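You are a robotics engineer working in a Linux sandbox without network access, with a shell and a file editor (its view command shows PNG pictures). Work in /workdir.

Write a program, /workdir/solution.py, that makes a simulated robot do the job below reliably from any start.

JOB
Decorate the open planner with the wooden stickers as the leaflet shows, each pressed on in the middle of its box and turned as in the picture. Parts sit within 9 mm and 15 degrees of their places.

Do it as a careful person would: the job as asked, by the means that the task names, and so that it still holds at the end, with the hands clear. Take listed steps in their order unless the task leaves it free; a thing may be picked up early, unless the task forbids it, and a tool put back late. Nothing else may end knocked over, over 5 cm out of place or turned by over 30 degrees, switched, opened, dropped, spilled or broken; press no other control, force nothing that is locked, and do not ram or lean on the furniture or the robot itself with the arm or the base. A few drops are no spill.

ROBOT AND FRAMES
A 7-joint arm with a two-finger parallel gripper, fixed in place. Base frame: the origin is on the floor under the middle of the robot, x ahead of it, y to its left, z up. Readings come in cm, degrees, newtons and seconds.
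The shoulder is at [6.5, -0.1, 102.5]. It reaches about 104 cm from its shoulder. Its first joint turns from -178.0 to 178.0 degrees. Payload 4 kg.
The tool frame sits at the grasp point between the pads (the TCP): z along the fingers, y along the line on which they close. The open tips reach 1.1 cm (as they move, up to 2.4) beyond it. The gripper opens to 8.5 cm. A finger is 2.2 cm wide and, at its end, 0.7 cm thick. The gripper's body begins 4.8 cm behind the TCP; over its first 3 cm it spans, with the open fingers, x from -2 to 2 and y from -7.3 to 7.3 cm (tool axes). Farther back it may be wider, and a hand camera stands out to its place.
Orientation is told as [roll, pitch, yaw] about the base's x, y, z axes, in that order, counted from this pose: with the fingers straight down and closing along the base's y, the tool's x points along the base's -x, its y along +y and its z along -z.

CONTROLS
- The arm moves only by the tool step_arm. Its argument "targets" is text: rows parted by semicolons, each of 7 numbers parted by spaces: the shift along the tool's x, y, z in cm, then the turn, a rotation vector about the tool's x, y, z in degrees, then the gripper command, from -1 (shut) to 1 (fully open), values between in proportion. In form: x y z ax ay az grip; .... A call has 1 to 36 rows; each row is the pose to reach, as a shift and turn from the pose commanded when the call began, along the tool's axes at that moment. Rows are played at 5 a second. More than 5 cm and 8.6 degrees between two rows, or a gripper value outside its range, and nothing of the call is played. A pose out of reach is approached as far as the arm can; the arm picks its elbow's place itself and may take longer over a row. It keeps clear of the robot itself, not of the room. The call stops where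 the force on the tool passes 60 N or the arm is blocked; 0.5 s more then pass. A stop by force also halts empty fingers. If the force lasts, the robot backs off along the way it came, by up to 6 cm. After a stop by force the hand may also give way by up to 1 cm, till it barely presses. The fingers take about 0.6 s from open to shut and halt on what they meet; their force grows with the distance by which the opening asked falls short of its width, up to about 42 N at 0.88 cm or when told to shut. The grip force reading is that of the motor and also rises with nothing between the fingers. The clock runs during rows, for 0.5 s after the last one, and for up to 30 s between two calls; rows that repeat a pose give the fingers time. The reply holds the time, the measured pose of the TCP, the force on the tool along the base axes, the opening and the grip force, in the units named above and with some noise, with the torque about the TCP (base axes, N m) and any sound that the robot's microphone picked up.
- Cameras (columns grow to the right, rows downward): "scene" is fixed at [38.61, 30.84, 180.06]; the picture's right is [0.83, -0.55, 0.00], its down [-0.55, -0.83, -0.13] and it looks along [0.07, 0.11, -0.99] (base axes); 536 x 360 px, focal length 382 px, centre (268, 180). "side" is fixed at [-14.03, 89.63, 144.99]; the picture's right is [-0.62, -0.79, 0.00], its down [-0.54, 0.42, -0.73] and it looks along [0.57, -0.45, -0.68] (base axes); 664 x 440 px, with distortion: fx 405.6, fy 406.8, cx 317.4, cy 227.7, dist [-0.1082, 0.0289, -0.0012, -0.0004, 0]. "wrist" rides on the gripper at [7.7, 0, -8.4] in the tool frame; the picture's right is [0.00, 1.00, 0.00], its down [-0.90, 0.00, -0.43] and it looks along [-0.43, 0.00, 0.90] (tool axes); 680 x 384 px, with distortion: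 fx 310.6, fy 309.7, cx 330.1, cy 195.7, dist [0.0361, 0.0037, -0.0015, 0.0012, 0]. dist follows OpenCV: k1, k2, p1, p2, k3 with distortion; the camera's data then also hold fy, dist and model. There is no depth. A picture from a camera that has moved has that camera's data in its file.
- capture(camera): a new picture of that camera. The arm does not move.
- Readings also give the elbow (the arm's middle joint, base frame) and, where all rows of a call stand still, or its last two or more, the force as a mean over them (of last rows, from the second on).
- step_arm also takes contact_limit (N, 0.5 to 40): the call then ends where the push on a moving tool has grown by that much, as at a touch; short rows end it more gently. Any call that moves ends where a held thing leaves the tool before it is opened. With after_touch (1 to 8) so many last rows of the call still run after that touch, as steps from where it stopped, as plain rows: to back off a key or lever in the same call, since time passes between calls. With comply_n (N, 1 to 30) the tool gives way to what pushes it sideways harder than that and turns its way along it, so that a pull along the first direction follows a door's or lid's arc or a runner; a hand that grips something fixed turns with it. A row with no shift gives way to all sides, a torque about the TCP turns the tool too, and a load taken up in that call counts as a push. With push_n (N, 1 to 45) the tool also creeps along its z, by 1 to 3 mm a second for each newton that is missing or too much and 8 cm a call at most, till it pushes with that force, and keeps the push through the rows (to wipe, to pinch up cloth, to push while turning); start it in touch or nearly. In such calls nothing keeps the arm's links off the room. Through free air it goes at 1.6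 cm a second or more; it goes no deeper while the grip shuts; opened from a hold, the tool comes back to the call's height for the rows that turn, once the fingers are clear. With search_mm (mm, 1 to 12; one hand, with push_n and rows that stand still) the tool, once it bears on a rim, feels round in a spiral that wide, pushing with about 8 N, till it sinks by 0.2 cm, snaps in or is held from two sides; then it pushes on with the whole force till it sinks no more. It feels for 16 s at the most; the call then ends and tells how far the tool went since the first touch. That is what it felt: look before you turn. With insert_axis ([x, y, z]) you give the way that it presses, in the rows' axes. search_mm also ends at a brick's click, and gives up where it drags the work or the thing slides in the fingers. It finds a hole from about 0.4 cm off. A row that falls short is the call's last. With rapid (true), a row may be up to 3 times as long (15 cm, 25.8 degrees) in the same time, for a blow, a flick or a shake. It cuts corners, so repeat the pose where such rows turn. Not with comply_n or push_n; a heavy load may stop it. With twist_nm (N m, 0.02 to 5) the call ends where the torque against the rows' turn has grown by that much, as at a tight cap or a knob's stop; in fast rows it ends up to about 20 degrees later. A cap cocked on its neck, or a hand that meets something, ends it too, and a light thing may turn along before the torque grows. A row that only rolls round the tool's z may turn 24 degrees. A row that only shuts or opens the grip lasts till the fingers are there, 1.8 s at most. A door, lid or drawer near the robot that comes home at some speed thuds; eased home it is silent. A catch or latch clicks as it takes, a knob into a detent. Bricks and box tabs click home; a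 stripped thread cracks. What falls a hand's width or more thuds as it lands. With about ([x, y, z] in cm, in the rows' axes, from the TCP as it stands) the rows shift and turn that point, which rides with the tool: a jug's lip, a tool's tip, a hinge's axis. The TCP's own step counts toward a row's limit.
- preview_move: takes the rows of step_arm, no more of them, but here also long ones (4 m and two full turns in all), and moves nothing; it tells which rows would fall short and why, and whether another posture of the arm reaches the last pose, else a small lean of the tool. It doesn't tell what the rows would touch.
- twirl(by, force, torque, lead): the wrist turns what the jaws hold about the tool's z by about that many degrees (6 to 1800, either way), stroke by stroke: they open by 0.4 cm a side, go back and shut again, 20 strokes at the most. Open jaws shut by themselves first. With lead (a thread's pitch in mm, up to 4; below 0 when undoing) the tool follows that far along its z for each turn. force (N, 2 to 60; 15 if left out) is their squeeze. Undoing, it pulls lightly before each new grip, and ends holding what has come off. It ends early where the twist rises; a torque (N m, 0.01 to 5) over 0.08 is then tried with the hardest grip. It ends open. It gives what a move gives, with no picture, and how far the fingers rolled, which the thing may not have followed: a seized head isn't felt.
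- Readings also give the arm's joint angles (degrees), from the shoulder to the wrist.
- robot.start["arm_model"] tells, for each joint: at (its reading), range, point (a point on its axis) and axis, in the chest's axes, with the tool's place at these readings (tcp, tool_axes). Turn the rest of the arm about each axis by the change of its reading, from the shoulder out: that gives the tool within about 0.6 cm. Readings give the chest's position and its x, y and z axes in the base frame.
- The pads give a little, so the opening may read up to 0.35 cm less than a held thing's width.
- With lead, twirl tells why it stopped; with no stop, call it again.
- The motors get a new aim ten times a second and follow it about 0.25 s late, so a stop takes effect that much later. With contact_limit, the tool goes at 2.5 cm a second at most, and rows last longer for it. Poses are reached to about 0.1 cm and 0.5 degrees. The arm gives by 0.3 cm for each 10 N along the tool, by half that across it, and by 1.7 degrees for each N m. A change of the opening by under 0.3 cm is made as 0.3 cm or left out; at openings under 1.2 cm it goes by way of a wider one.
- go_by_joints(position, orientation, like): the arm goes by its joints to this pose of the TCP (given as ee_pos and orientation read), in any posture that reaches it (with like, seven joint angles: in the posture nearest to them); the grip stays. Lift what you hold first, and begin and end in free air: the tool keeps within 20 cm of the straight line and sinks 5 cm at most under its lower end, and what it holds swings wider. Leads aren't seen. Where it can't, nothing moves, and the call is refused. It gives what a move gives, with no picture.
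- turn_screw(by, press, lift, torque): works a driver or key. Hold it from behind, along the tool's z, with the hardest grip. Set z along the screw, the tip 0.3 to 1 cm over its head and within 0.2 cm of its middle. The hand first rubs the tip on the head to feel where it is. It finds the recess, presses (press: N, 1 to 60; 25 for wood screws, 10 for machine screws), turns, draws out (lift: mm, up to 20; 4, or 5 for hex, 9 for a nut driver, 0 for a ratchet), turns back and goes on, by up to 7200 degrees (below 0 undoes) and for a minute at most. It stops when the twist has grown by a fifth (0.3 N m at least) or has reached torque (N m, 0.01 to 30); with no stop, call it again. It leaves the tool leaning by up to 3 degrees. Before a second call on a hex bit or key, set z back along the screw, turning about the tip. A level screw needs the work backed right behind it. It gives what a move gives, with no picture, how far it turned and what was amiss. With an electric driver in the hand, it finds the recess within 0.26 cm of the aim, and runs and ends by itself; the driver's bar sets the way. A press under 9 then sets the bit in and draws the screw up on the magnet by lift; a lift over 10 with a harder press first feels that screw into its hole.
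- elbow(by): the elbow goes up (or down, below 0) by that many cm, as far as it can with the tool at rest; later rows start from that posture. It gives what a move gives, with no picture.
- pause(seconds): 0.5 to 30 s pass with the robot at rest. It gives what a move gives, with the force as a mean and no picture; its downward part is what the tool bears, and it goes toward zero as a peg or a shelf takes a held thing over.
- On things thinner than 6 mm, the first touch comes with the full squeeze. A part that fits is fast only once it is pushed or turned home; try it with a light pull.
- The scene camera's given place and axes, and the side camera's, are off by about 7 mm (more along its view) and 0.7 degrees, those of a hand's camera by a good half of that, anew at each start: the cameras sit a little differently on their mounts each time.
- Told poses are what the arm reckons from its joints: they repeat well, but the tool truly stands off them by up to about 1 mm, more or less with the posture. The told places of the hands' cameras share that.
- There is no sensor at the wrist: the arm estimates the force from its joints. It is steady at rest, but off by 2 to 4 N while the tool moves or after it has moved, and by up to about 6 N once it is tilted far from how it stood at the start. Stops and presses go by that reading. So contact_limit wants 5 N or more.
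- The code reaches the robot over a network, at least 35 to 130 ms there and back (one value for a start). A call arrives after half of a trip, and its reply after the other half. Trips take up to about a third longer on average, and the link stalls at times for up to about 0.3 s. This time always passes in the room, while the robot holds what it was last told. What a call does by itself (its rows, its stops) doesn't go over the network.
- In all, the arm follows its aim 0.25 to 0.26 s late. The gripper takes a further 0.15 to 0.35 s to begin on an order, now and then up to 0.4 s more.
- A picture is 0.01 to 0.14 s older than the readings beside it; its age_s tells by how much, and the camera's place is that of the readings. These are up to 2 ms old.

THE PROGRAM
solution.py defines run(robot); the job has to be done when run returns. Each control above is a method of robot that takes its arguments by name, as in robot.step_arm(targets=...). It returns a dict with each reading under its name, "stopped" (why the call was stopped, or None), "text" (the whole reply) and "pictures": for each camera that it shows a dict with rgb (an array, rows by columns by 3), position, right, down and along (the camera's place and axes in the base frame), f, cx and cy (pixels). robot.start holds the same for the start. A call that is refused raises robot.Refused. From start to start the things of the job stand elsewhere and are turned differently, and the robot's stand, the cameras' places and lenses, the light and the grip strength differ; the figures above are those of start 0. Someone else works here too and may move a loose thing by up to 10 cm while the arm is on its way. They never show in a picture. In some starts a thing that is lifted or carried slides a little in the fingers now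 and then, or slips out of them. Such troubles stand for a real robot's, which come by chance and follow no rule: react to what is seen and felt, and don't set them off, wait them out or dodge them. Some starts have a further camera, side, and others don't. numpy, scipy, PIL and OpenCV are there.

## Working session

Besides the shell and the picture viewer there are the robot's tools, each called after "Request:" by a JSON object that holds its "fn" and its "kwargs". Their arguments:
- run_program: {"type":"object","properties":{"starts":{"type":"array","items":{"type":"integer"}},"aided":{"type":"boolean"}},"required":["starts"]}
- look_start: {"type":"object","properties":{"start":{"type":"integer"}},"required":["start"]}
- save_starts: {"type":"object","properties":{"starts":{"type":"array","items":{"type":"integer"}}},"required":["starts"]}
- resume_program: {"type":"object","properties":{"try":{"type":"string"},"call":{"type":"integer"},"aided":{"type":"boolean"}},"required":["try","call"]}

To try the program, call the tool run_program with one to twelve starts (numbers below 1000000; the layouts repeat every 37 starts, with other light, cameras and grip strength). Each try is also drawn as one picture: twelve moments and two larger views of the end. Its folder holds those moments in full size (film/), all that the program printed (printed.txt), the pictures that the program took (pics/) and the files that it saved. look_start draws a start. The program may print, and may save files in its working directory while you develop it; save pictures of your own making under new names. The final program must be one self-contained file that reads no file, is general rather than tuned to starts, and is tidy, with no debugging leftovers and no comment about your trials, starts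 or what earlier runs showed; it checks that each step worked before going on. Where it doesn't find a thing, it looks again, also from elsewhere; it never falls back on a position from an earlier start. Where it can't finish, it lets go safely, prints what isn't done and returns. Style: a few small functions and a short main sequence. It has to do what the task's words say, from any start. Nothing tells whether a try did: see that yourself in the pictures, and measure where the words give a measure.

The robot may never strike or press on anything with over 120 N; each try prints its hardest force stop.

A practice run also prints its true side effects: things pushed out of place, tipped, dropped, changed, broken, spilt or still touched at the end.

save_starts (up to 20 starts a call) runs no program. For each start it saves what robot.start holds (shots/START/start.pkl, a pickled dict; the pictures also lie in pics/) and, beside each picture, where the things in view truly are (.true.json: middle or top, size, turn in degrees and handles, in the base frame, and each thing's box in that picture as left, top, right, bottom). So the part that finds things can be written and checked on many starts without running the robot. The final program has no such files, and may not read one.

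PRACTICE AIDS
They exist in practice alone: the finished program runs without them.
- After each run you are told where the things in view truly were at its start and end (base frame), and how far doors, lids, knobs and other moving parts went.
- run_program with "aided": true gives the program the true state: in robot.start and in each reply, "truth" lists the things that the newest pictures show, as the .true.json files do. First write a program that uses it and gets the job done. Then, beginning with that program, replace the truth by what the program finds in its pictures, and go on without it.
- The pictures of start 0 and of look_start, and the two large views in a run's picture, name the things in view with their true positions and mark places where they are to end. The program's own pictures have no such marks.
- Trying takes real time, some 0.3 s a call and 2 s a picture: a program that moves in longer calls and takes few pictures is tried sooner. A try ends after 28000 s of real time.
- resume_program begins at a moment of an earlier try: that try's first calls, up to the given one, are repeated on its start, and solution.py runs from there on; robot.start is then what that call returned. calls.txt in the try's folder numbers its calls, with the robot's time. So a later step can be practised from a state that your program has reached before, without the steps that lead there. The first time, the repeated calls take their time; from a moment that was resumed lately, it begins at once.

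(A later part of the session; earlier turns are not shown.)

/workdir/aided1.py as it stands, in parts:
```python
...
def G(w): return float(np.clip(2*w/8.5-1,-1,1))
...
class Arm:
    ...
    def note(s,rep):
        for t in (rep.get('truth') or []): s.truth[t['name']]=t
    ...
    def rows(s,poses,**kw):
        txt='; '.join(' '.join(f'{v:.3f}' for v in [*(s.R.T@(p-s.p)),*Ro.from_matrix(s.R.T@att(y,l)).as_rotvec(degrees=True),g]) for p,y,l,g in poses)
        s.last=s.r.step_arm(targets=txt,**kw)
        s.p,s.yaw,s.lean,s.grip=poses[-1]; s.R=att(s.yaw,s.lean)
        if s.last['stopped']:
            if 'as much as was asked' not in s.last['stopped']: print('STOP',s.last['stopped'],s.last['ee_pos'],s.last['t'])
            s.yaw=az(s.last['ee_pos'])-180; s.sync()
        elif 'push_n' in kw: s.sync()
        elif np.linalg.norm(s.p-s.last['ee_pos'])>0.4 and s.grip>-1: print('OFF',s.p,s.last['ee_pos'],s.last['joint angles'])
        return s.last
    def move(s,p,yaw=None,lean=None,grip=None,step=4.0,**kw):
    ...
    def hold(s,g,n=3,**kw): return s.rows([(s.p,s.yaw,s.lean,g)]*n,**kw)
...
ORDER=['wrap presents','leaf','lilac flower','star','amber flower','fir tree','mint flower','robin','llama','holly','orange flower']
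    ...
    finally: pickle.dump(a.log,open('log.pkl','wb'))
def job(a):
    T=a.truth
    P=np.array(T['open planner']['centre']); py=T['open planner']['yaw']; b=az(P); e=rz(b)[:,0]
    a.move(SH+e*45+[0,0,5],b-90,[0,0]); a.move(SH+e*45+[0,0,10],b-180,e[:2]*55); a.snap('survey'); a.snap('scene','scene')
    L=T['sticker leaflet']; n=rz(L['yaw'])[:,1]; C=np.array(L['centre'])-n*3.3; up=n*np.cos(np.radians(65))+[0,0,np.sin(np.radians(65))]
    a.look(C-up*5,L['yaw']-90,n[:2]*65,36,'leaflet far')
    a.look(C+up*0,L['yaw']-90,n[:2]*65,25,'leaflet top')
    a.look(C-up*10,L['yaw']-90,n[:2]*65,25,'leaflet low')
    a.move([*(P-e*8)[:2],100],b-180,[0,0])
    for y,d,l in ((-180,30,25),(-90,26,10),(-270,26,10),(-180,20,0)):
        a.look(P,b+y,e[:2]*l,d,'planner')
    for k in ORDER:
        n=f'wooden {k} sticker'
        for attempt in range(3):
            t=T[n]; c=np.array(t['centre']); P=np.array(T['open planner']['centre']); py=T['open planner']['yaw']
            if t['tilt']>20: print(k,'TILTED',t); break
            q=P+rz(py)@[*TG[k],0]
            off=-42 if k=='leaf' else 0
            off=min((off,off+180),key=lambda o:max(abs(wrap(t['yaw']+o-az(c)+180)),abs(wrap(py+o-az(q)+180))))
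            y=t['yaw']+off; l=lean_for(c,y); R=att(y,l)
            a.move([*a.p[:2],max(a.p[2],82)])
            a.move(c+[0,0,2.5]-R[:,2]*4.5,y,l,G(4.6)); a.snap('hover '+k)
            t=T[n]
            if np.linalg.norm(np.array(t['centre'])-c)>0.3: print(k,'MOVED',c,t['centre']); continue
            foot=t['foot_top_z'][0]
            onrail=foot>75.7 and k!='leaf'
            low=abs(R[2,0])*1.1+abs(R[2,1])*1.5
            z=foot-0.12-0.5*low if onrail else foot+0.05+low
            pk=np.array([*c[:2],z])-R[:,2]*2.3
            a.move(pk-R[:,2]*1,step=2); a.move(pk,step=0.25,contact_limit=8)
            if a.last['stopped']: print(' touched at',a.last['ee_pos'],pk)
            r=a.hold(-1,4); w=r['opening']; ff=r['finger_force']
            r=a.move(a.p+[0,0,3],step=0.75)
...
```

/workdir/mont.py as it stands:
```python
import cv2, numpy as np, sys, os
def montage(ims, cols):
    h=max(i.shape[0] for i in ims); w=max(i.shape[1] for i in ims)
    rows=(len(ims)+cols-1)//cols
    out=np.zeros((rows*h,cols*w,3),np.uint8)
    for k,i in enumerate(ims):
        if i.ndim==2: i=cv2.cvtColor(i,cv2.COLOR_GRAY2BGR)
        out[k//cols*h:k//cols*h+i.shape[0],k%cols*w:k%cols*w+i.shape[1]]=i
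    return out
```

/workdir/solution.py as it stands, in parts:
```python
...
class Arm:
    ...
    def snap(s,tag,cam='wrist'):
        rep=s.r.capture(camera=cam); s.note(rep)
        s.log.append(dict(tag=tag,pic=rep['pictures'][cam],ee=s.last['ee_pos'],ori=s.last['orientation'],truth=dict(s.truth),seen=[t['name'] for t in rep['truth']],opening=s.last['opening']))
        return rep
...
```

Request:
{"fn": "run_program", "kwargs": {"starts": [18,30,1,2,3,36], "aided": true}}

```text
start 18: the program crashed; ended at 8 s after 4 calls; force stops 0; side effects: none; picture: runs/007_start18/film.png
truly, at the start (base frame, cm): open planner middle [45.3, 51.4, 75.2], turned -30.0 degrees; wooden robin sticker middle [10.5, 77.2, 76.0], turned -58.0 degrees; wooden mint flower sticker middle [13.6, 70.2, 76.0], turned -74.0 degrees; wooden fir tree sticker middle [17.0, 63.4, 76.0], turned -61.0 degrees; wooden orange flower sticker middle [18.3, 80.5, 76.0], turned -70.0 degrees; wooden holly sticker middle [21.1, 73.5, 76.0], turned -55.0 degrees; wooden llama sticker middle [24.5, 66.9, 76.0], turned -68.0 degrees; wooden leaf sticker middle [53.3, 29.9, 76.0], turned -38.0 degrees; wooden wrap presents sticker middle [58.5, 24.6, 76.0], turned -54.0 degrees; wooden lilac flower sticker middle [63.9, 19.3, 76.0], turned -41.0 degrees; wooden star sticker middle [59.3, 35.9, 76.0], turned -50.0 degrees; wooden amber flower sticker middle [64.5, 30.6, 76.0], turned -35.0 degrees; long sticker board middle [17.5, 71.9, 74.9], turned -65.0 degrees
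truly, at the end (base frame, cm): open planner middle [45.3, 51.4, 75.2], turned -30.0 degrees; wooden robin sticker middle [10.5, 77.2, 76.0], turned -58.0 degrees; wooden mint flower sticker middle [13.6, 70.2, 76.0], turned -74.0 degrees; wooden fir tree sticker middle [17.0, 63.4, 76.0], turned -61.0 degrees; wooden orange flower sticker middle [18.3, 80.5, 76.0], turned -70.0 degrees; wooden holly sticker middle [21.1, 73.5, 76.0], turned -55.0 degrees; wooden llama sticker middle [24.5, 66.9, 76.0], turned -68.0 degrees; wooden leaf sticker middle [53.3, 29.9, 76.0], turned -38.0 degrees; wooden wrap presents sticker middle [58.5, 24.6, 76.0], turned -54.0 degrees; wooden lilac flower sticker middle [63.9, 19.3, 76.0], turned -41.0 degrees; wooden star sticker middle [59.3, 35.9, 76.0], turned -50.0 degrees; wooden amber flower sticker middle [64.5, 30.6, 76.0], turned -35.0 degrees
Traceback (most recent call last):
  File "solution.py", line 61, in run
    try: job(a)
         ~~~^^^
  File "solution.py", line 67, in job
    L=T['sticker leaflet']; n=rz(L['yaw'])[:,1]; C=np.array(L['centre'])-n*3.3; up=n*np.cos(np.radians(65))+[0,0,np.sin(np.radians(65))]
      ~^^^^^^^^^^^^^^^^^^^
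KeyError: 'sticker leaflet'

start 30: the program ran to its end; ended at 303 s after 210 calls; force stops 0; side effects: none; picture: runs/007_start30/film.png
truly, at the start (base frame, cm): open planner middle [40.3, 43.7, 75.2], turned -149.0 degrees; wooden robin sticker middle [5.2, 65.6, 76.0], turned -47.0 degrees; wooden mint flower sticker middle [9.6, 59.4, 76.0], turned -63.0 degrees; wooden fir tree sticker middle [14.2, 53.4, 76.0], turned -50.0 degrees; wooden orange flower sticker middle [12.2, 70.4, 76.0], turned -59.0 degrees; wooden holly sticker middle [16.3, 64.0, 76.0], turned -44.0 degrees; wooden llama sticker middle [20.9, 58.2, 76.0], turned -57.0 degrees; wooden leaf sticker middle [50.1, 19.4, 76.0], turned -41.0 degrees; wooden wrap presents sticker middle [55.1, 13.8, 76.0], turned -57.0 degrees; wooden lilac flower sticker middle [60.1, 8.2, 76.0], turned -44.0 degrees; wooden star sticker middle [56.4, 25.1, 76.0], turned -53.0 degrees; wooden amber flower sticker middle [61.3, 19.4, 76.0], turned -38.0 degrees; short sticker board middle [58.2, 16.6, 74.9], turned -48.0 degrees; sticker leaflet middle [62.9, 61.6, 87.3], turned -43.0 degrees; long sticker board middle [13.1, 61.8, 74.9], turned -54.0 degrees
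truly, at the end (base frame, cm): open planner middle [40.6, 43.4, 75.2], turned -148.0 degrees; wooden robin sticker middle [44.3, 54.6, 76.6], turned -151.0 degrees; wooden mint flower sticker middle [43.8, 45.9, 75.4], turned -147.0 degrees; wooden fir tree sticker middle [33.9, 46.8, 75.4], turned -149.0 degrees; wooden orange flower sticker middle [40.9, 50.3, 75.4], turned -148.0 degrees; wooden holly sticker middle [40.2, 36.9, 75.4], turned -147.0 degrees; wooden llama sticker middle [45.2, 52.9, 75.4], turned -147.0 degrees; wooden leaf sticker middle [29.8, 44.1, 75.4], turned -148.0 degrees; wooden wrap presents sticker middle [31.6, 40.9, 75.4], turned -148.0 degrees; wooden lilac flower sticker middle [47.9, 48.4, 75.4], turned -147.0 degrees; wooden star sticker middle [37.2, 35.4, 75.4], turned -123.0 degrees; wooden amber flower sticker middle [46.2, 41.7, 75.4], turned -149.0 degrees; sticker leaflet middle [62.9, 61.6, 87.3], turned -43.0 degrees; short sticker board middle [58.2, 16.6, 74.9], turned -48.0 degrees; long sticker board middle [13.2, 61.9, 74.9], turned -55.0 degrees
wrap presents lean [0. 0.] [0. 0.] w 3.09 29.6 held [0.  0.1] 0.0 0 zt 77.51 placed [0.  0.1 0.2] 0.0 0 press [-3.0, -5.4, 24.1] 77.96 48.0
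leaf lean [0. 0.] [0. 0.] w 1.8 29.8 held [-0.1  0. ] 0.0 1 zt 77.62 placed [ 0.2 -0.1  0.2] 0.0 0 press [-4.0, -7.1, 24.7] 77.94 71.3
lilac flower lean [0. 0.] [0. 0.] w 2.35 29.7 held [-0.3 -0. ] 1.0 1 zt 77.53 placed [ 0.  -0.1  0.2] 1.0 0 press [-6.3, -6.3, 25.3] 77.93 96.9
STOP stopped in row 5: the held thing left the tool; the commanded pose is now the measured one [35.12, 36.7, 78.47] 120.0
star lean [0. 0.] [0. 0.] w 2.75 29.5 held [-0.1  0. ] 0.0 1 zt 77.57 placed [-0.2  2.1  2.8] -2.0 94 press [-4.1, -2.0, 24.8] 77.51 123.0
PLANNER MOVED [40.3 43.7 75.2] [40.6 43.3 75.2]
amber flower lean [0. 0.] [0. 0.] w 2.89 30.6 held [-0.4  0.1] -11.0 1 zt 77.51 placed [0.1 0.  0.2] -1.0 0 press [-6.9, -5.8, 24.5] 77.93 147.6
fir tree lean [0. 0.] [0. 0.] w 3.37 30.1 held [-0.2 -0.2] -11.0 1 zt 77.48 placed [0.1 0.1 0.2] -1.0 0 press [-5.1, -8.0, 25.0] 77.94 171.4
mint flower lean [0. 0.] [0. 0.] w 2.52 29.7 held [-0.1 -0. ] 1.0 0 zt 77.53 placed [ 0.  -0.   0.2] 1.0 0 press [-6.2, -5.8, 25.4] 77.95 194.8
robin lean [0. 0.] [0. 0.] w 2.69 29.7 held [-0.2 -0.1] -6.0 0 zt 77.53 placed [ 0.1 -0.1  0.2] -1.0 0 press [-5.9, -5.2, 24.5] 77.94 221.1
llama lean [0. 0.] [0. 0.] w 3.81 29.8 held [-0.  -0.3] 4.0 1 zt 78.52 placed [-0.   0.   0.2] 1.0 0 press [-5.9, -6.3, 24.8] 77.93 248.4
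holly lean [0. 0.] [0. 0.] w 2.24 29.6 held [-0.1 -0. ] 1.0 0 zt 77.57 placed [ 0.  -0.   0.2] 1.0 0 press [-5.4, -3.8, 23.4] 77.93 273.7
orange flower lean [0. 0.] [0. 0.] w 2.55 29.8 held [0.1 0.1] 0.0 1 zt 77.53 placed [-0.1 -0.   0.2] 0.0 0 press [-7.1, -8.3, 24.9] 77.93 299.3

start 1: the program ran to its end; ended at 328 s after 213 calls; force stops 0; side effects: wk llama is still touched; picture: runs/007_start1/film.png
truly, at the start (base frame, cm): open planner middle [41.0, 41.1, 75.2], turned 27.0 degrees; wooden robin sticker middle [6.2, 61.2, 76.0], turned -33.0 degrees; wooden mint flower sticker middle [11.9, 56.2, 76.0], turned -49.0 degrees; wooden fir tree sticker middle [17.9, 51.5, 76.0], turned -36.0 degrees; wooden orange flower sticker middle [11.8, 67.5, 76.0], turned -45.0 degrees; wooden holly sticker middle [17.3, 62.4, 76.0], turned -30.0 degrees; wooden llama sticker middle [23.2, 57.8, 76.0], turned -43.0 degrees; wooden leaf sticker middle [49.0, 19.8, 76.0], turned -30.0 degrees; wooden wrap presents sticker middle [55.0, 15.3, 76.0], turned -46.0 degrees; wooden lilac flower sticker middle [61.0, 10.7, 76.0], turned -33.0 degrees; wooden star sticker middle [54.2, 26.6, 76.0], turned -42.0 degrees; wooden amber flower sticker middle [60.0, 22.0, 76.0], turned -27.0 degrees; short sticker board middle [57.5, 18.6, 74.9], turned -37.0 degrees; sticker leaflet middle [64.7, 61.0, 87.3], turned -54.0 degrees
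truly, at the end (base frame, cm): open planner middle [41.0, 41.1, 75.2], turned 27.0 degrees; wooden robin sticker middle [47.3, 45.6, 75.4], turned 113.0 degrees; wooden mint flower sticker middle [37.7, 38.9, 75.4], turned 28.0 degrees; wooden fir tree sticker middle [47.4, 37.2, 75.4], turned 27.0 degrees; wooden orange flower sticker middle [40.1, 34.2, 75.4], turned 27.0 degrees; wooden holly sticker middle [42.1, 47.6, 75.4], turned 29.0 degrees; wooden llama sticker middle [43.7, 33.9, 91.2], turned 48.0 degrees; wooden leaf sticker middle [51.8, 39.5, 75.4], turned 27.0 degrees; wooden wrap presents sticker middle [55.0, 15.4, 76.0], turned -47.0 degrees; wooden lilac flower sticker middle [33.4, 36.6, 75.4], turned 27.0 degrees; wooden star sticker middle [46.6, 49.9, 75.4], turned 25.0 degrees; wooden amber flower sticker middle [47.5, 32.9, 74.8], turned 39.0 degrees; short sticker board middle [57.6, 18.7, 74.9], turned -38.0 degrees; sticker leaflet middle [64.7, 61.0, 87.3], turned -54.0 degrees; long sticker board middle [14.6, 59.2, 74.9], turned -40.0 degrees
14.5, 81.6, -113.7, 100.5, -88.8, -105.4, 175.3]
OFF [41.26864604 37.44818854 89.97999476] [39.55, 34.83, 90.65] [1.8, 72.7, -104.1, 106.3, -97.4, -90.8, 22.7]
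OFF [41.95981474 36.85960206 89.97999476] [39.83, 34.03, 90.51] [0.2, 72.1, -103.3, 107.0, -98.1, -89.4, -0.1]
OFF [41.58351246 41.78521034 84.79      ] [41.98, 39.22, 85.92] [8.8, 82.3, -103.4, 89.5, -96.4, -95.7, 100.9]
OFF [41.58351246 41.78521034 84.79      ] [41.96, 39.2, 85.97] [8.7, 82.2, -103.4, 89.6, -96.4, -95.6, 100.6]
OFF [55.  15.3 83. ] [40.86, 10.08, 80.1] [-35.2, 85.9, -101.3, 121.8, -99.6, -89.5, 17.4]
OFF [55.   15.3  78.98] [40.91, 10.57, 76.38] [-34.3, 89.8, -96.9, 122.4, -94.1, -88.1, 16.8]
 touched at [40.92, 10.64, 76.37] [55.   15.3  77.98]
OFF [45.31146483 70.16959566 77.1       ] [47.57, 57.51, 78.39] [43.3, 86.8, -96.5, 28.2, -85.5, -95.7, 175.0]
OFF [45.31146483 70.16959566 81.1       ] [47.65, 57.26, 82.29] [43.5, 83.0, -93.7, 26.7, -89.7, -97.5, 175.8]
wrap presents lean [0. 0.] [0. 0.] w 0.0 21.2 held [  4.8 -27.4] -73.0 0 zt 78.39 placed [  4.8 -27.4   0.8] -73.0 0 press [0.2, -0.3, 0.6] 78.71 68.2
leaf lean [0. 0.] [0. 0.] w 1.8 28.7 held [0.1 0.1] 0.0 0 zt 77.68 placed [-0.1  0.1  0.2] 0.0 0 press [-2.5, -7.2, 23.9] 78.0 94.6
lilac flower lean [0. 0.] [0. 0.] w 2.36 29.1 held [ 0.1 -0. ] 0.0 0 zt 77.61 placed [ 0.  -0.   0.2] 0.0 0 press [-2.8, -4.4, 24.2] 78.0 120.0
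star lean [0. 0.] [0. 0.] w 2.76 28.9 held [-0.   0.1] 0.0 4 zt 77.62 placed [-0.   0.   0.2] -2.0 0 press [-4.0, -5.6, 25.8] 78.01 143.7
amber flower lean [0. 0.] [0. 0.] w 2.88 29.1 held [ 0.1 -0. ] 0.0 1 zt 77.58 placed [ 0.6 -1.5  2.9] 0.0 89 press [-3.4, 1.1, 21.2] 78.19 171.3
fir tree lean [0. 0.] [0. 0.] w 3.35 29.0 held [ 0. -0.] -1.0 0 zt 77.53 placed [-0.1 -0.   0.2] 0.0 0 press [-4.6, -7.0, 24.6] 78.0 195.5
mint flower lean [0. 0.] [0. 0.] w 2.56 28.6 held [-0.1 -0.2] 0.0 0 zt 77.6 placed [-0.   0.   0.2] 1.0 0 press [-2.4, -6.1, 24.9] 77.99 221.0
robin lean [0. 0.] [0. 0.] w 2.81 29.2 held [-0.1  0. ] -3.0 1 zt 77.58 placed [0.5 1.8 2.8] 93.0 88 press [-2.3, -6.6, 25.0] 77.59 246.8
llama lean [0. 0.] [0. 0.] w 3.35 28.9 held [ 0.  -0.1] 0.0 0 zt 77.54 placed [-1.5  1.6  2.6] 3.0 92 press [-3.8, 0.3, 26.2] 77.58 272.7
holly lean [0. 0.] [0. 0.] w 2.24 28.4 held [-0.  -0.1] 1.0 0 zt 77.6 placed [-0.  -0.   0.2] 2.0 0 press [-2.3, -5.9, 24.9] 78.0 296.0
orange flower lean [0. 0.] [0. 0.] w 2.56 28.6 held [0.  0.1] 0.0 0 zt 77.61 placed [ 0.  -0.   0.2] 0.0 0 press [-2.5, -5.4, 26.7] 78.0 323.9

start 2: the program crashed; ended at 5 s after 4 calls; force stops 0; side effects: none; picture: runs/007_start2/film.png
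truly, at the start (base frame, cm): open planner middle [35.0, 48.6, 75.2], turned -111.0 degrees; wooden robin sticker middle [1.3, 68.3, 76.0], turned -45.0 degrees; wooden mint flower sticker middle [5.9, 62.3, 76.0], turned -61.0 degrees; wooden fir tree sticker middle [10.7, 56.4, 76.0], turned -48.0 degrees; wooden orange flower sticker middle [8.1, 73.4, 76.0], turned -57.0 degrees; wooden holly sticker middle [12.4, 67.2, 76.0], turned -42.0 degrees; wooden llama sticker middle [17.3, 61.5, 76.0], turned -55.0 degrees; wooden leaf sticker middle [46.9, 22.6, 76.0], turned -39.0 degrees; wooden wrap presents sticker middle [52.0, 17.2, 76.0], turned -55.0 degrees; wooden lilac flower sticker middle [57.3, 11.7, 76.0], turned -42.0 degrees; wooden star sticker middle [53.0, 28.5, 76.0], turned -51.0 degrees; wooden amber flower sticker middle [58.1, 23.0, 76.0], turned -36.0 degrees; long sticker board middle [9.3, 64.8, 74.9], turned -52.0 degrees
truly, at the end (base frame, cm): open planner middle [35.0, 48.6, 75.2], turned -111.0 degrees; wooden robin sticker middle [1.3, 68.3, 76.0], turned -45.0 degrees; wooden mint flower sticker middle [5.9, 62.3, 76.0], turned -61.0 degrees; wooden fir tree sticker middle [10.7, 56.4, 76.0], turned -48.0 degrees; wooden orange flower sticker middle [8.1, 73.4, 76.0], turned -57.0 degrees; wooden holly sticker middle [12.4, 67.2, 76.0], turned -42.0 degrees; wooden llama sticker middle [17.3, 61.5, 76.0], turned -55.0 degrees; wooden leaf sticker middle [46.9, 22.6, 76.0], turned -39.0 degrees; wooden wrap presents sticker middle [52.0, 17.2, 76.0], turned -55.0 degrees; wooden lilac flower sticker middle [57.3, 11.7, 76.0], turned -42.0 degrees; wooden star sticker middle [53.0, 28.5, 76.0], turned -51.0 degrees; wooden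 amber flower sticker middle [58.1, 23.0, 76.0], turned -36.0 degrees
Traceback (most recent call last):
  File "solution.py", line 61, in run
    try: job(a)
         ~~~^^^
  File "solution.py", line 67, in job
    L=T['sticker leaflet']; n=rz(L['yaw'])[:,1]; C=np.array(L['centre'])-n*3.3; up=n*np.cos(np.radians(65))+[0,0,np.sin(np.radians(65))]
      ~^^^^^^^^^^^^^^^^^^^
KeyError: 'sticker leaflet'

start 3: the program crashed; ended at 5 s after 4 calls; force stops 0; side effects: none; picture: runs/007_start3/film.png
truly, at the start (base frame, cm): open planner middle [44.3, 46.6, 75.2], turned 143.0 degrees; wooden robin sticker middle [12.9, 70.4, 76.0], turned -38.0 degrees; wooden mint flower sticker middle [18.2, 65.0, 76.0], turned -54.0 degrees; wooden fir tree sticker middle [23.7, 59.8, 76.0], turned -41.0 degrees; wooden orange flower sticker middle [19.0, 76.3, 76.0], turned -50.0 degrees; wooden holly sticker middle [24.0, 70.7, 76.0], turned -35.0 degrees; wooden llama sticker middle [29.6, 65.6, 76.0], turned -48.0 degrees; wooden leaf sticker middle [57.6, 25.4, 76.0], turned -36.0 degrees; wooden wrap presents sticker middle [63.0, 20.3, 76.0], turned -52.0 degrees; wooden lilac flower sticker middle [68.5, 15.1, 76.0], turned -39.0 degrees; wooden star sticker middle [63.4, 31.6, 76.0], turned -48.0 degrees; wooden amber flower sticker middle [68.8, 26.4, 76.0], turned -33.0 degrees; short sticker board middle [65.9, 23.3, 74.9], turned -43.0 degrees
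truly, at the end (base frame, cm): open planner middle [44.3, 46.6, 75.2], turned 143.0 degrees; wooden robin sticker middle [12.9, 70.4, 76.0], turned -38.0 degrees; wooden mint flower sticker middle [18.2, 65.0, 76.0], turned -54.0 degrees; wooden fir tree sticker middle [23.7, 59.8, 76.0], turned -41.0 degrees; wooden orange flower sticker middle [19.0, 76.3, 76.0], turned -50.0 degrees; wooden holly sticker middle [24.0, 70.7, 76.0], turned -35.0 degrees; wooden llama sticker middle [29.6, 65.6, 76.0], turned -48.0 degrees; wooden leaf sticker middle [57.6, 25.4, 76.0], turned -36.0 degrees; wooden wrap presents sticker middle [63.0, 20.3, 76.0], turned -52.0 degrees; wooden lilac flower sticker middle [68.5, 15.1, 76.0], turned -39.0 degrees; wooden star sticker middle [63.4, 31.6, 76.0], turned -48.0 degrees; wooden amber flower sticker middle [68.8, 26.4, 76.0], turned -33.0 degrees
Traceback (most recent call last):
  File "solution.py", line 61, in run
    try: job(a)
         ~~~^^^
  File "solution.py", line 67, in job
    L=T['sticker leaflet']; n=rz(L['yaw'])[:,1]; C=np.array(L['centre'])-n*3.3; up=n*np.cos(np.radians(65))+[0,0,np.sin(np.radians(65))]
      ~^^^^^^^^^^^^^^^^^^^
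KeyError: 'sticker leaflet'

start 36: the program crashed; ended at 5 s after 4 calls; force stops 0; side effects: none; picture: runs/007_start36/film.png
truly, at the start (base frame, cm): open planner middle [47.0, 51.9, 75.2], turned -31.0 degrees; wooden robin sticker middle [13.4, 70.0, 76.0], turned -34.0 degrees; wooden mint flower sticker middle [19.1, 65.0, 76.0], turned -50.0 degrees; wooden fir tree sticker middle [25.0, 60.2, 76.0], turned -37.0 degrees; wooden orange flower sticker middle [19.0, 76.3, 76.0], turned -46.0 degrees; wooden holly sticker middle [24.5, 71.1, 76.0], turned -31.0 degrees; wooden llama sticker middle [30.4, 66.5, 76.0], turned -44.0 degrees; wooden leaf sticker middle [57.2, 26.2, 76.0], turned -45.0 degrees; wooden wrap presents sticker middle [61.8, 20.4, 76.0], turned -61.0 degrees; wooden lilac flower sticker middle [66.5, 14.4, 76.0], turned -48.0 degrees; wooden star sticker middle [63.9, 31.5, 76.0], turned -57.0 degrees; wooden amber flower sticker middle [68.4, 25.6, 76.0], turned -42.0 degrees; long sticker board middle [21.9, 68.1, 74.9], turned -41.0 degrees
truly, at the end (base frame, cm): open planner middle [47.0, 51.9, 75.2], turned -31.0 degrees; wooden robin sticker middle [13.4, 70.0, 76.0], turned -34.0 degrees; wooden mint flower sticker middle [19.1, 65.0, 76.0], turned -50.0 degrees; wooden fir tree sticker middle [25.0, 60.2, 76.0], turned -37.0 degrees; wooden orange flower sticker middle [19.0, 76.3, 76.0], turned -46.0 degrees; wooden holly sticker middle [24.5, 71.1, 76.0], turned -31.0 degrees; wooden llama sticker middle [30.4, 66.5, 76.0], turned -44.0 degrees; wooden leaf sticker middle [57.2, 26.2, 76.0], turned -45.0 degrees; wooden wrap presents sticker middle [61.8, 20.4, 76.0], turned -61.0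 degrees; wooden lilac flower sticker middle [66.5, 14.4, 76.0], turned -48.0 degrees; wooden star sticker middle [63.9, 31.5, 76.0], turned -57.0 degrees; wooden amber flower sticker middle [68.4, 25.6, 76.0], turned -42.0 degrees
Traceback (most recent call last):
  File "solution.py", line 61, in run
    try: job(a)
         ~~~^^^
  File "solution.py", line 67, in job
    L=T['sticker leaflet']; n=rz(L['yaw'])[:,1]; C=np.array(L['centre'])-n*3.3; up=n*np.cos(np.radians(65))+[0,0,np.sin(np.radians(65))]
      ~^^^^^^^^^^^^^^^^^^^
KeyError: 'sticker leaflet'
```

```bash
cd /workdir; for d in runs/007*; do echo $d; cut -c1-200 $d/printed.txt | sed -e 's/press.*//' ; done
```

```text
runs/007_start1
OFF [36.66085476 41.3720984  89.97999476] [37.41, 40.45, 91.35] [14.5, 81.6, -113.7, 100.5, -88.8, -105.4, 175.3]
OFF [41.26864604 37.44818854 89.97999476] [39.55, 34.83, 90.65] [1.8, 72.7, -104.1, 106.3, -97.4, -90.8, 22.7]
OFF [41.95981474 36.85960206 89.97999476] [39.83, 34.03, 90.51] [0.2, 72.1, -103.3, 107.0, -98.1, -89.4, -0.1]
OFF [41.58351246 41.78521034 84.79      ] [41.98, 39.22, 85.92] [8.8, 82.3, -103.4, 89.5, -96.4, -95.7, 100.9]
OFF [41.58351246 41.78521034 84.79      ] [41.96, 39.2, 85.97] [8.7, 82.2, -103.4, 89.6, -96.4, -95.6, 100.6]
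OFF [55.  15.3 83. ] [40.86, 10.08, 80.1] [-35.2, 85.9, -101.3, 121.8, -99.6, -89.5, 17.4]
OFF [55.   15.3  78.98] [40.91, 10.57, 76.38] [-34.3, 89.8, -96.9, 122.4, -94.1, -88.1, 16.8]
 touched at [40.92, 10.64, 76.37] [55.   15.3  77.98]
OFF [45.31146483 70.16959566 77.1       ] [47.57, 57.51, 78.39] [43.3, 86.8, -96.5, 28.2, -85.5, -95.7, 175.0]
OFF [45.31146483 70.16959566 81.1       ] [47.65, 57.26, 82.29] [43.5, 83.0, -93.7, 26.7, -89.7, -97.5, 175.8]
wrap presents lean [0. 0.] [0. 0.] w 0.0 21.2 held [  4.8 -27.4] -73.0 0 zt 78.39 placed [  4.8 -27.4   0.8] -73.0 0 
leaf lean [0. 0.] [0. 0.] w 1.8 28.7 held [0.1 0.1] 0.0 0 zt 77.68 placed [-0.1  0.1  0.2] 0.0 0 
lilac flower lean [0. 0.] [0. 0.] w 2.36 29.1 held [ 0.1 -0. ] 0.0 0 zt 77.61 placed [ 0.  -0.   0.2] 0.0 0 
star lean [0. 0.] [0. 0.] w 2.76 28.9 held [-0.   0.1] 0.0 4 zt 77.62 placed [-0.   0.   0.2] -2.0 0 
amber flower lean [0. 0.] [0. 0.] w 2.88 29.1 held [ 0.1 -0. ] 0.0 1 zt 77.58 placed [ 0.6 -1.5  2.9] 0.0 89 
fir tree lean [0. 0.] [0. 0.] w 3.35 29.0 held [ 0. -0.] -1.0 0 zt 77.53 placed [-0.1 -0.   0.2] 0.0 0 
mint flower lean [0. 0.] [0. 0.] w 2.56 28.6 held [-0.1 -0.2] 0.0 0 zt 77.6 placed [-0.   0.   0.2] 1.0 0 
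robin lean [0. 0.] [0. 0.] w 2.81 29.2 held [-0.1  0. ] -3.0 1 zt 77.58 placed [0.5 1.8 2.8] 93.0 88 
llama lean [0. 0.] [0. 0.] w 3.35 28.9 held [ 0.  -0.1] 0.0 0 zt 77.54 placed [-1.5  1.6  2.6] 3.0 92 
holly lean [0. 0.] [0. 0.] w 2.24 28.4 held [-0.  -0.1] 1.0 0 zt 77.6 placed [-0.  -0.   0.2] 2.0 0 
orange flower lean [0. 0.] [0. 0.] w 2.56 28.6 held [0.  0.1] 0.0 0 zt 77.61 placed [ 0.  -0.   0.2] 0.0 0 
runs/007_start18
Traceback (most recent call last):
  File "solution.py", line 61, in run
    try: job(a)
         ~~~^^^
  File "solution.py", line 67, in job
    L=T['sticker leaflet']; n=rz(L['yaw'])[:,1]; C=np.array(L['centre'])-n*3.3; up=n*np.cos(np.radians(65))+[0,0,np.sin(np.radians(65))]
      ~^^^^^^^^^^^^^^^^^^^
KeyError: 'sticker leaflet'
runs/007_start2
Traceback (most recent call last):
  File "solution.py", line 61, in run
    try: job(a)
         ~~~^^^
  File "solution.py", line 67, in job
    L=T['sticker leaflet']; n=rz(L['yaw'])[:,1]; C=np.array(L['centre'])-n*3.3; up=n*np.cos(np.radians(65))+[0,0,np.sin(np.radians(65))]
      ~^^^^^^^^^^^^^^^^^^^
KeyError: 'sticker leaflet'
runs/007_start3
Traceback (most recent call last):
  File "solution.py", line 61, in run
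    try: job(a)
         ~~~^^^
  File "solution.py", line 67, in job
    L=T['sticker leaflet']; n=rz(L['yaw'])[:,1]; C=np.array(L['centre'])-n*3.3; up=n*np.cos(np.radians(65))+[0,0,np.sin(np.radians(65))]
      ~^^^^^^^^^^^^^^^^^^^
KeyError: 'sticker leaflet'
runs/007_start30
wrap presents lean [0. 0.] [0. 0.] w 3.09 29.6 held [0.  0.1] 0.0 0 zt 77.51 placed [0.  0.1 0.2] 0.0 0 
leaf lean [0. 0.] [0. 0.] w 1.8 29.8 held [-0.1  0. ] 0.0 1 zt 77.62 placed [ 0.2 -0.1  0.2] 0.0 0 
lilac flower lean [0. 0.] [0. 0.] w 2.35 29.7 held [-0.3 -0. ] 1.0 1 zt 77.53 placed [ 0.  -0.1  0.2] 1.0 0 
STOP stopped in row 5: the held thing left the tool; the commanded pose is now the measured one [35.12, 36.7, 78.47] 120.0
star lean [0. 0.] [0. 0.] w 2.75 29.5 held [-0.1  0. ] 0.0 1 zt 77.57 placed [-0.2  2.1  2.8] -2.0 94 
PLANNER MOVED [40.3 43.7 75.2] [40.6 43.3 75.2]
amber flower lean [0. 0.] [0. 0.] w 2.89 30.6 held [-0.4  0.1] -11.0 1 zt 77.51 placed [0.1 0.  0.2] -1.0 0 
fir tree lean [0. 0.] [0. 0.] w 3.37 30.1 held [-0.2 -0.2] -11.0 1 zt 77.48 placed [0.1 0.1 0.2] -1.0 0 
mint flower lean [0. 0.] [0. 0.] w 2.52 29.7 held [-0.1 -0. ] 1.0 0 zt 77.53 placed [ 0.  -0.   0.2] 1.0 0 
robin lean [0. 0.] [0. 0.] w 2.69 29.7 held [-0.2 -0.1] -6.0 0 zt 77.53 placed [ 0.1 -0.1  0.2] -1.0 0 
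llama lean [0. 0.] [0. 0.] w 3.81 29.8 held [-0.  -0.3] 4.0 1 zt 78.52 placed [-0.   0.   0.2] 1.0 0 
holly lean [0. 0.] [0. 0.] w 2.24 29.6 held [-0.1 -0. ] 1.0 0 zt 77.57 placed [ 0.  -0.   0.2] 1.0 0 
orange flower lean [0. 0.] [0. 0.] w 2.55 29.8 held [0.1 0.1] 0.0 1 zt 77.53 placed [-0.1 -0.   0.2] 0.0 0 
runs/007_start36
Traceback (most recent call last):
  File "solution.py", line 61, in run
    try: job(a)
         ~~~^^^
  File "solution.py", line 67, in job
    L=T['sticker leaflet']; n=rz(L['yaw'])[:,1]; C=np.array(L['centre'])-n*3.3; up=n*np.cos(np.radians(65))+[0,0,np.sin(np.radians(65))]
      ~^^^^^^^^^^^^^^^^^^^
KeyError: 'sticker leaflet'
```

```bash
cd /workdir; python3 -c "
from mont import *
import pickle
ims=[]
for d,ks in (('007_start30',['star','robin']),('007_start1',['amber flower','robin','llama'])):
    L=pickle.load(open(f'runs/{d}/log.pkl','rb'))
    for k in ks:
        for l in L:
            if l['tag'] in ('held '+k,'placed '+k): ims.append(cv2.resize(l['pic']['rgb'][130:350,200:460,::-1],None,fx=1.7,fy=1.7,interpolation=cv2.INTER_CUBIC))
ims=[(255*(i/255.)**0.7).astype(np.uint8) for i in ims]
cv2.imwrite('v/a.png',montage(ims,4))
"; sed -n 1,30p runs/007_start1/calls.txt | cut -c1-150
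```

```text
1 1.8 s step_arm
2 5.2 s step_arm
3 5.4 s capture
4 5.5 s capture
5 9.4 s step_arm
6 9.5 s capture
7 10.8 s step_arm
8 10.9 s capture
9 12.2 s step_arm
10 12.3 s capture
11 15.7 s step_arm
12 17.1 s step_arm
13 17.2 s capture
14 20.4 s step_arm
15 20.5 s capture
16 25.1 s step_arm
17 26.4 s step_arm
18 26.7 s capture
19 29.8 s step_arm
20 29.9 s capture
21 30.7 s step_arm
22 33.9 s step_arm
23 34.0 s capture
24 35.2 s step_arm
25 36.4 s step_arm
26 38.5 s step_arm
27 39.9 s step_arm
28 43.2 s step_arm
29 43.4 s capture
30 45.6 s step_arm
```

View /workdir/v/a.png

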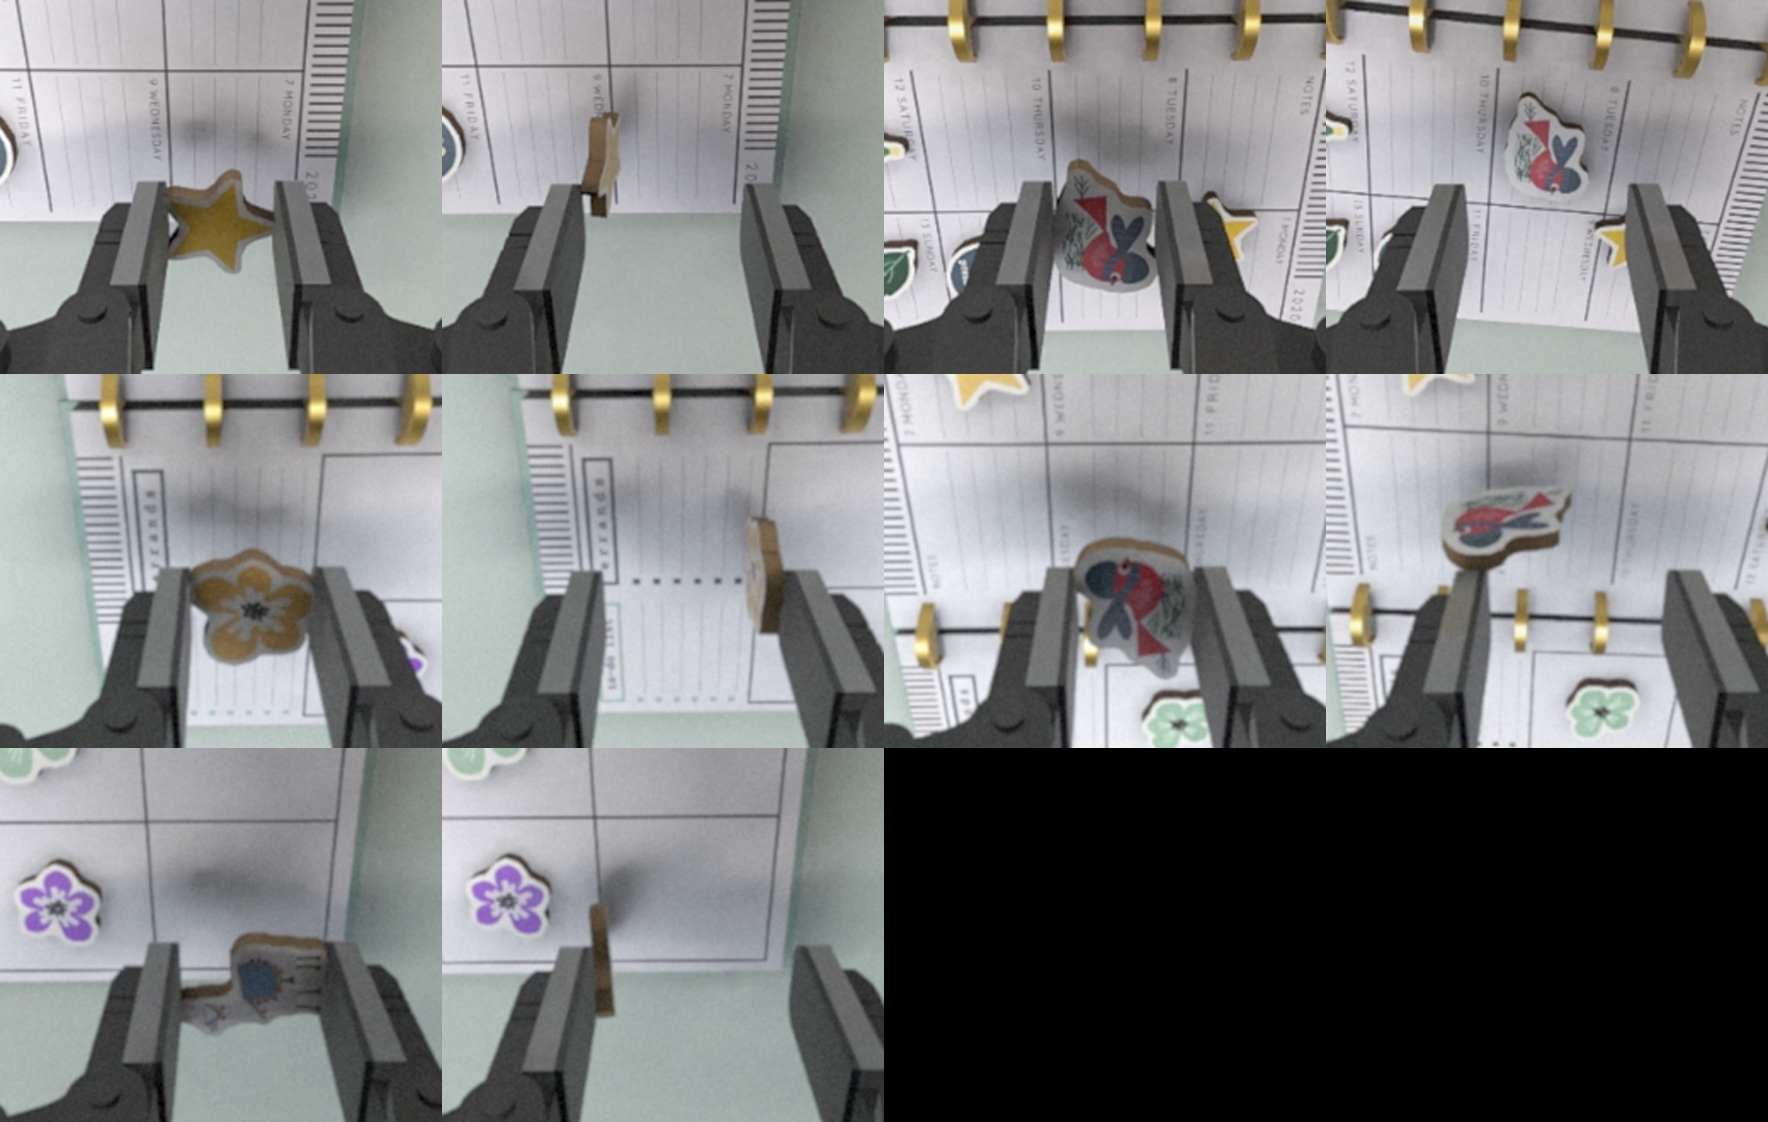

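```bash
cd /workdir; python3 - <<'E'
s=open('aided1.py').read()
base=s[:s.index("def job(a):")]
base=base.replace("        s.last=s.r.step_arm(targets=txt,**kw)\n","        s.last=s.r.step_arm(targets=txt,**kw); s.note(s.last)\n")
open('base.py','w').write(base)
open('solution.py','w').write(base+'''
def job(a):
    T=a.truth
    for k in ORDER[2:]+ORDER[:1]:
        n=f'wooden {k} sticker'; res=[]
        for d in (0.15,0.08,0.02,-0.6,-0.4,-0.25,-0.12):
            t=T[n]; c=np.array(t['centre']); y=t['yaw']
            a.move([*c[:2],80.5],y,[0,0],G(4.6))
            a.move([*c[:2],75.8+d+2.3],step=1)
            r=a.hold(-1,4); w=r['opening']; z=r['ee_pos'][2]
            a.move(a.p+[0,0,2],step=1); a.move(a.p-[0,0,1.8],step=1)
            a.hold(G(w+1.2),3); a.move(a.p+[0,0,3],step=1)
            t=T[n]; res.append((round(z-78.1,2),t['centre'][2],t['tilt']))
            if t['centre'][2]>76.5:
                a.move(a.p+[0,0,3]); print('  hanging',t['centre'],a.last['ee_pos'])
                for i in range(3):
                    a.r.pause(seconds=3); a.hold(a.grip,1); print('  wait',T[n]['centre'][2])
                    if T[n]['centre'][2]<77: break
                else:
                    a.hold(1,4); print('  open',T[n]['centre'][2])
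                    a.r.step_arm(targets='0 0 -8 0 0 0 1;0 0 -8 0 0 0 1;0 0 0 0 0 0 1;0 0 0 0 0 0 1',rapid=True); a.hold(1,1); print('  shake',T[n]['centre'][2])
                break
            if t['centre'][2]<75.9 or t['tilt']>10: break
        print(k,res)
''')
E
```

```text
(no output)
```

Request:
{"fn": "run_program", "kwargs": {"starts": [1], "aided": true}}

```text
start 1: the program ran to its end; ended at 517 s after 348 calls; force stops 0; side effects: none; picture: runs/008_start1/film.png
truly, at the start (base frame, cm): open planner middle [41.0, 41.1, 75.2], turned 27.0 degrees; wooden robin sticker middle [6.2, 61.2, 76.0], turned -33.0 degrees; wooden mint flower sticker middle [11.9, 56.2, 76.0], turned -49.0 degrees; wooden fir tree sticker middle [17.9, 51.5, 76.0], turned -36.0 degrees; wooden orange flower sticker middle [11.8, 67.5, 76.0], turned -45.0 degrees; wooden holly sticker middle [17.3, 62.4, 76.0], turned -30.0 degrees; wooden llama sticker middle [23.2, 57.8, 76.0], turned -43.0 degrees; wooden leaf sticker middle [49.0, 19.8, 76.0], turned -30.0 degrees; wooden wrap presents sticker middle [55.0, 15.3, 76.0], turned -46.0 degrees; wooden lilac flower sticker middle [61.0, 10.7, 76.0], turned -33.0 degrees; wooden star sticker middle [54.2, 26.6, 76.0], turned -42.0 degrees; wooden amber flower sticker middle [60.0, 22.0, 76.0], turned -27.0 degrees; short sticker board middle [57.5, 18.6, 74.9], turned -37.0 degrees; sticker leaflet middle [64.7, 61.0, 87.3], turned -54.0 degrees
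truly, at the end (base frame, cm): open planner middle [41.0, 41.1, 75.2], turned 27.0 degrees; wooden robin sticker middle [24.1, 62.7, 74.8], turned 9.0 degrees; wooden mint flower sticker middle [18.7, 64.6, 76.1], turned -99.0 degrees; wooden fir tree sticker middle [12.5, 52.1, 75.6], turned 8.0 degrees; wooden orange flower sticker middle [10.2, 66.9, 76.0], turned -40.0 degrees; wooden holly sticker middle [14.5, 60.5, 75.0], turned -13.0 degrees; wooden llama sticker middle [17.8, 59.0, 75.0], turned -87.0 degrees; wooden leaf sticker middle [49.0, 19.8, 76.0], turned -30.0 degrees; wooden wrap presents sticker middle [54.2, 14.4, 75.7], turned -50.0 degrees; wooden lilac flower sticker middle [60.8, 10.6, 76.0], turned -28.0 degrees; wooden star sticker middle [54.9, 27.4, 75.7], turned -43.0 degrees; wooden amber flower sticker middle [60.1, 22.0, 76.0], turned -36.0 degrees; short sticker board middle [57.5, 18.6, 74.9], turned -37.0 degrees
lilac flower [(0.17, 76.0, 0), (0.12, 76.0, 0), (0.05, 76.0, 0), (-0.57, 76.0, 0), (-0.37, 76.0, 0), (-0.25, 76.0, 0), (-0.06, 76.0, 0)]
star [(0.19, 76.0, 0), (0.1, 76.0, 0), (0.02, 76.0, 0), (-0.6, 76.0, 0), (-0.4, 75.7, 33)]
amber flower [(0.19, 76.0, 0), (0.09, 76.0, 0), (0.08, 76.0, 0), (-0.54, 76.0, 0), (-0.34, 76.0, 0), (-0.2, 76.0, 0), (-0.06, 76.0, 0)]
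  hanging [18.4, 49.9, 79.0] [17.91, 51.45, 84.41]
  wait 81.9
  wait 81.9
  wait 81.9
  open 83.2
  shake 83.3
fir tree [(0.46, 79.0, 90)]
  hanging [13.1, 57.0, 78.0] [11.76, 55.83, 84.14]
  wait 80.9
  wait 80.9
  wait 80.9
  open 82.1
  shake 82.1
mint flower [(0.15, 76.0, 0), (0.09, 76.0, 0), (-0.05, 76.0, 0), (-0.65, 76.0, 0), (-0.46, 76.0, 0), (-0.3, 76.0, 0), (-0.14, 78.0, 89)]
  hanging [5.4, 60.7, 78.6] [6.04, 60.71, 84.33]
  wait 81.6
  wait 81.5
  wait 81.5
  open 82.8
  shake 82.8
robin [(0.2, 76.0, 0), (0.63, 78.6, 84)]
STOP stopped in row 4: the held thing left the tool; the commanded pose is now the measured one [22.2, 57.9, 79.26] 354.3
  hanging [22.5, 57.2, 79.2] [22.09, 57.93, 85.47]
  wait 82.2
  wait 82.2
  wait 82.2
  open 83.3
  shake 83.2
llama [(1.16, 79.2, 95)]
holly [(0.12, 76.0, 0), (0.12, 76.0, 0), (0.0, 75.0, 0)]
orange flower [(0.14, 76.0, 0), (0.05, 76.0, 0), (-0.03, 76.0, 0), (-0.61, 76.0, 0), (-0.43, 76.0, 0), (-0.25, 76.0, 0), (-0.12, 76.0, 0)]
wrap presents [(0.13, 76.0, 0), (0.04, 76.0, 0), (-0.04, 76.0, 0), (-0.65, 75.7, 28)]
```

```bash
cd /workdir; cat base.py > solution.py; cat >> solution.py <<'E'
def job(a):
    T=a.truth
    def st(n): t=T[n]; r=a.last; return (r['ee_pos'][2],r['opening'],r['finger_force'],r['force'][2],t['centre'],t['foot_top_z'],t['yaw'],t['tilt'])
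    for k,d,g in (('fir tree',0.02,3.1),('fir tree',0.02,0),('fir tree',0.1,3.1),('fir tree',0.1,0),('fir tree',0.2,3.1),('fir tree',0.2,0),('wrap presents',0.2,2.8),('wrap presents',0.2,0),('wrap presents',0.3,2.8)):
        n=f'wooden {k} sticker'
        t=T[n]; c=np.array(t['centre']); y=t['yaw']
        a.move([*c[:2],80.5],y,[0,0],G(4.6))
        a.move([*c[:2],75.8+d+2.3],step=1); a.hold(a.grip,2); print(k,d,g,st(n))
        r=a.hold(G(g),4); w=r['opening']; print('   shut',st(n)); a.snap('x')
        a.move(a.p+[0,0,2],step=1); a.hold(a.grip,10); print('   up',st(n)); a.move(a.p-[0,0,2],step=1)
        a.hold(G(4.6),3); a.move(a.p+[0,0,3],step=1); print('   off',T[n]['centre'],T[n]['tilt'])
        if T[n]['tilt']>10: break
E
```

```text
(no output)
```

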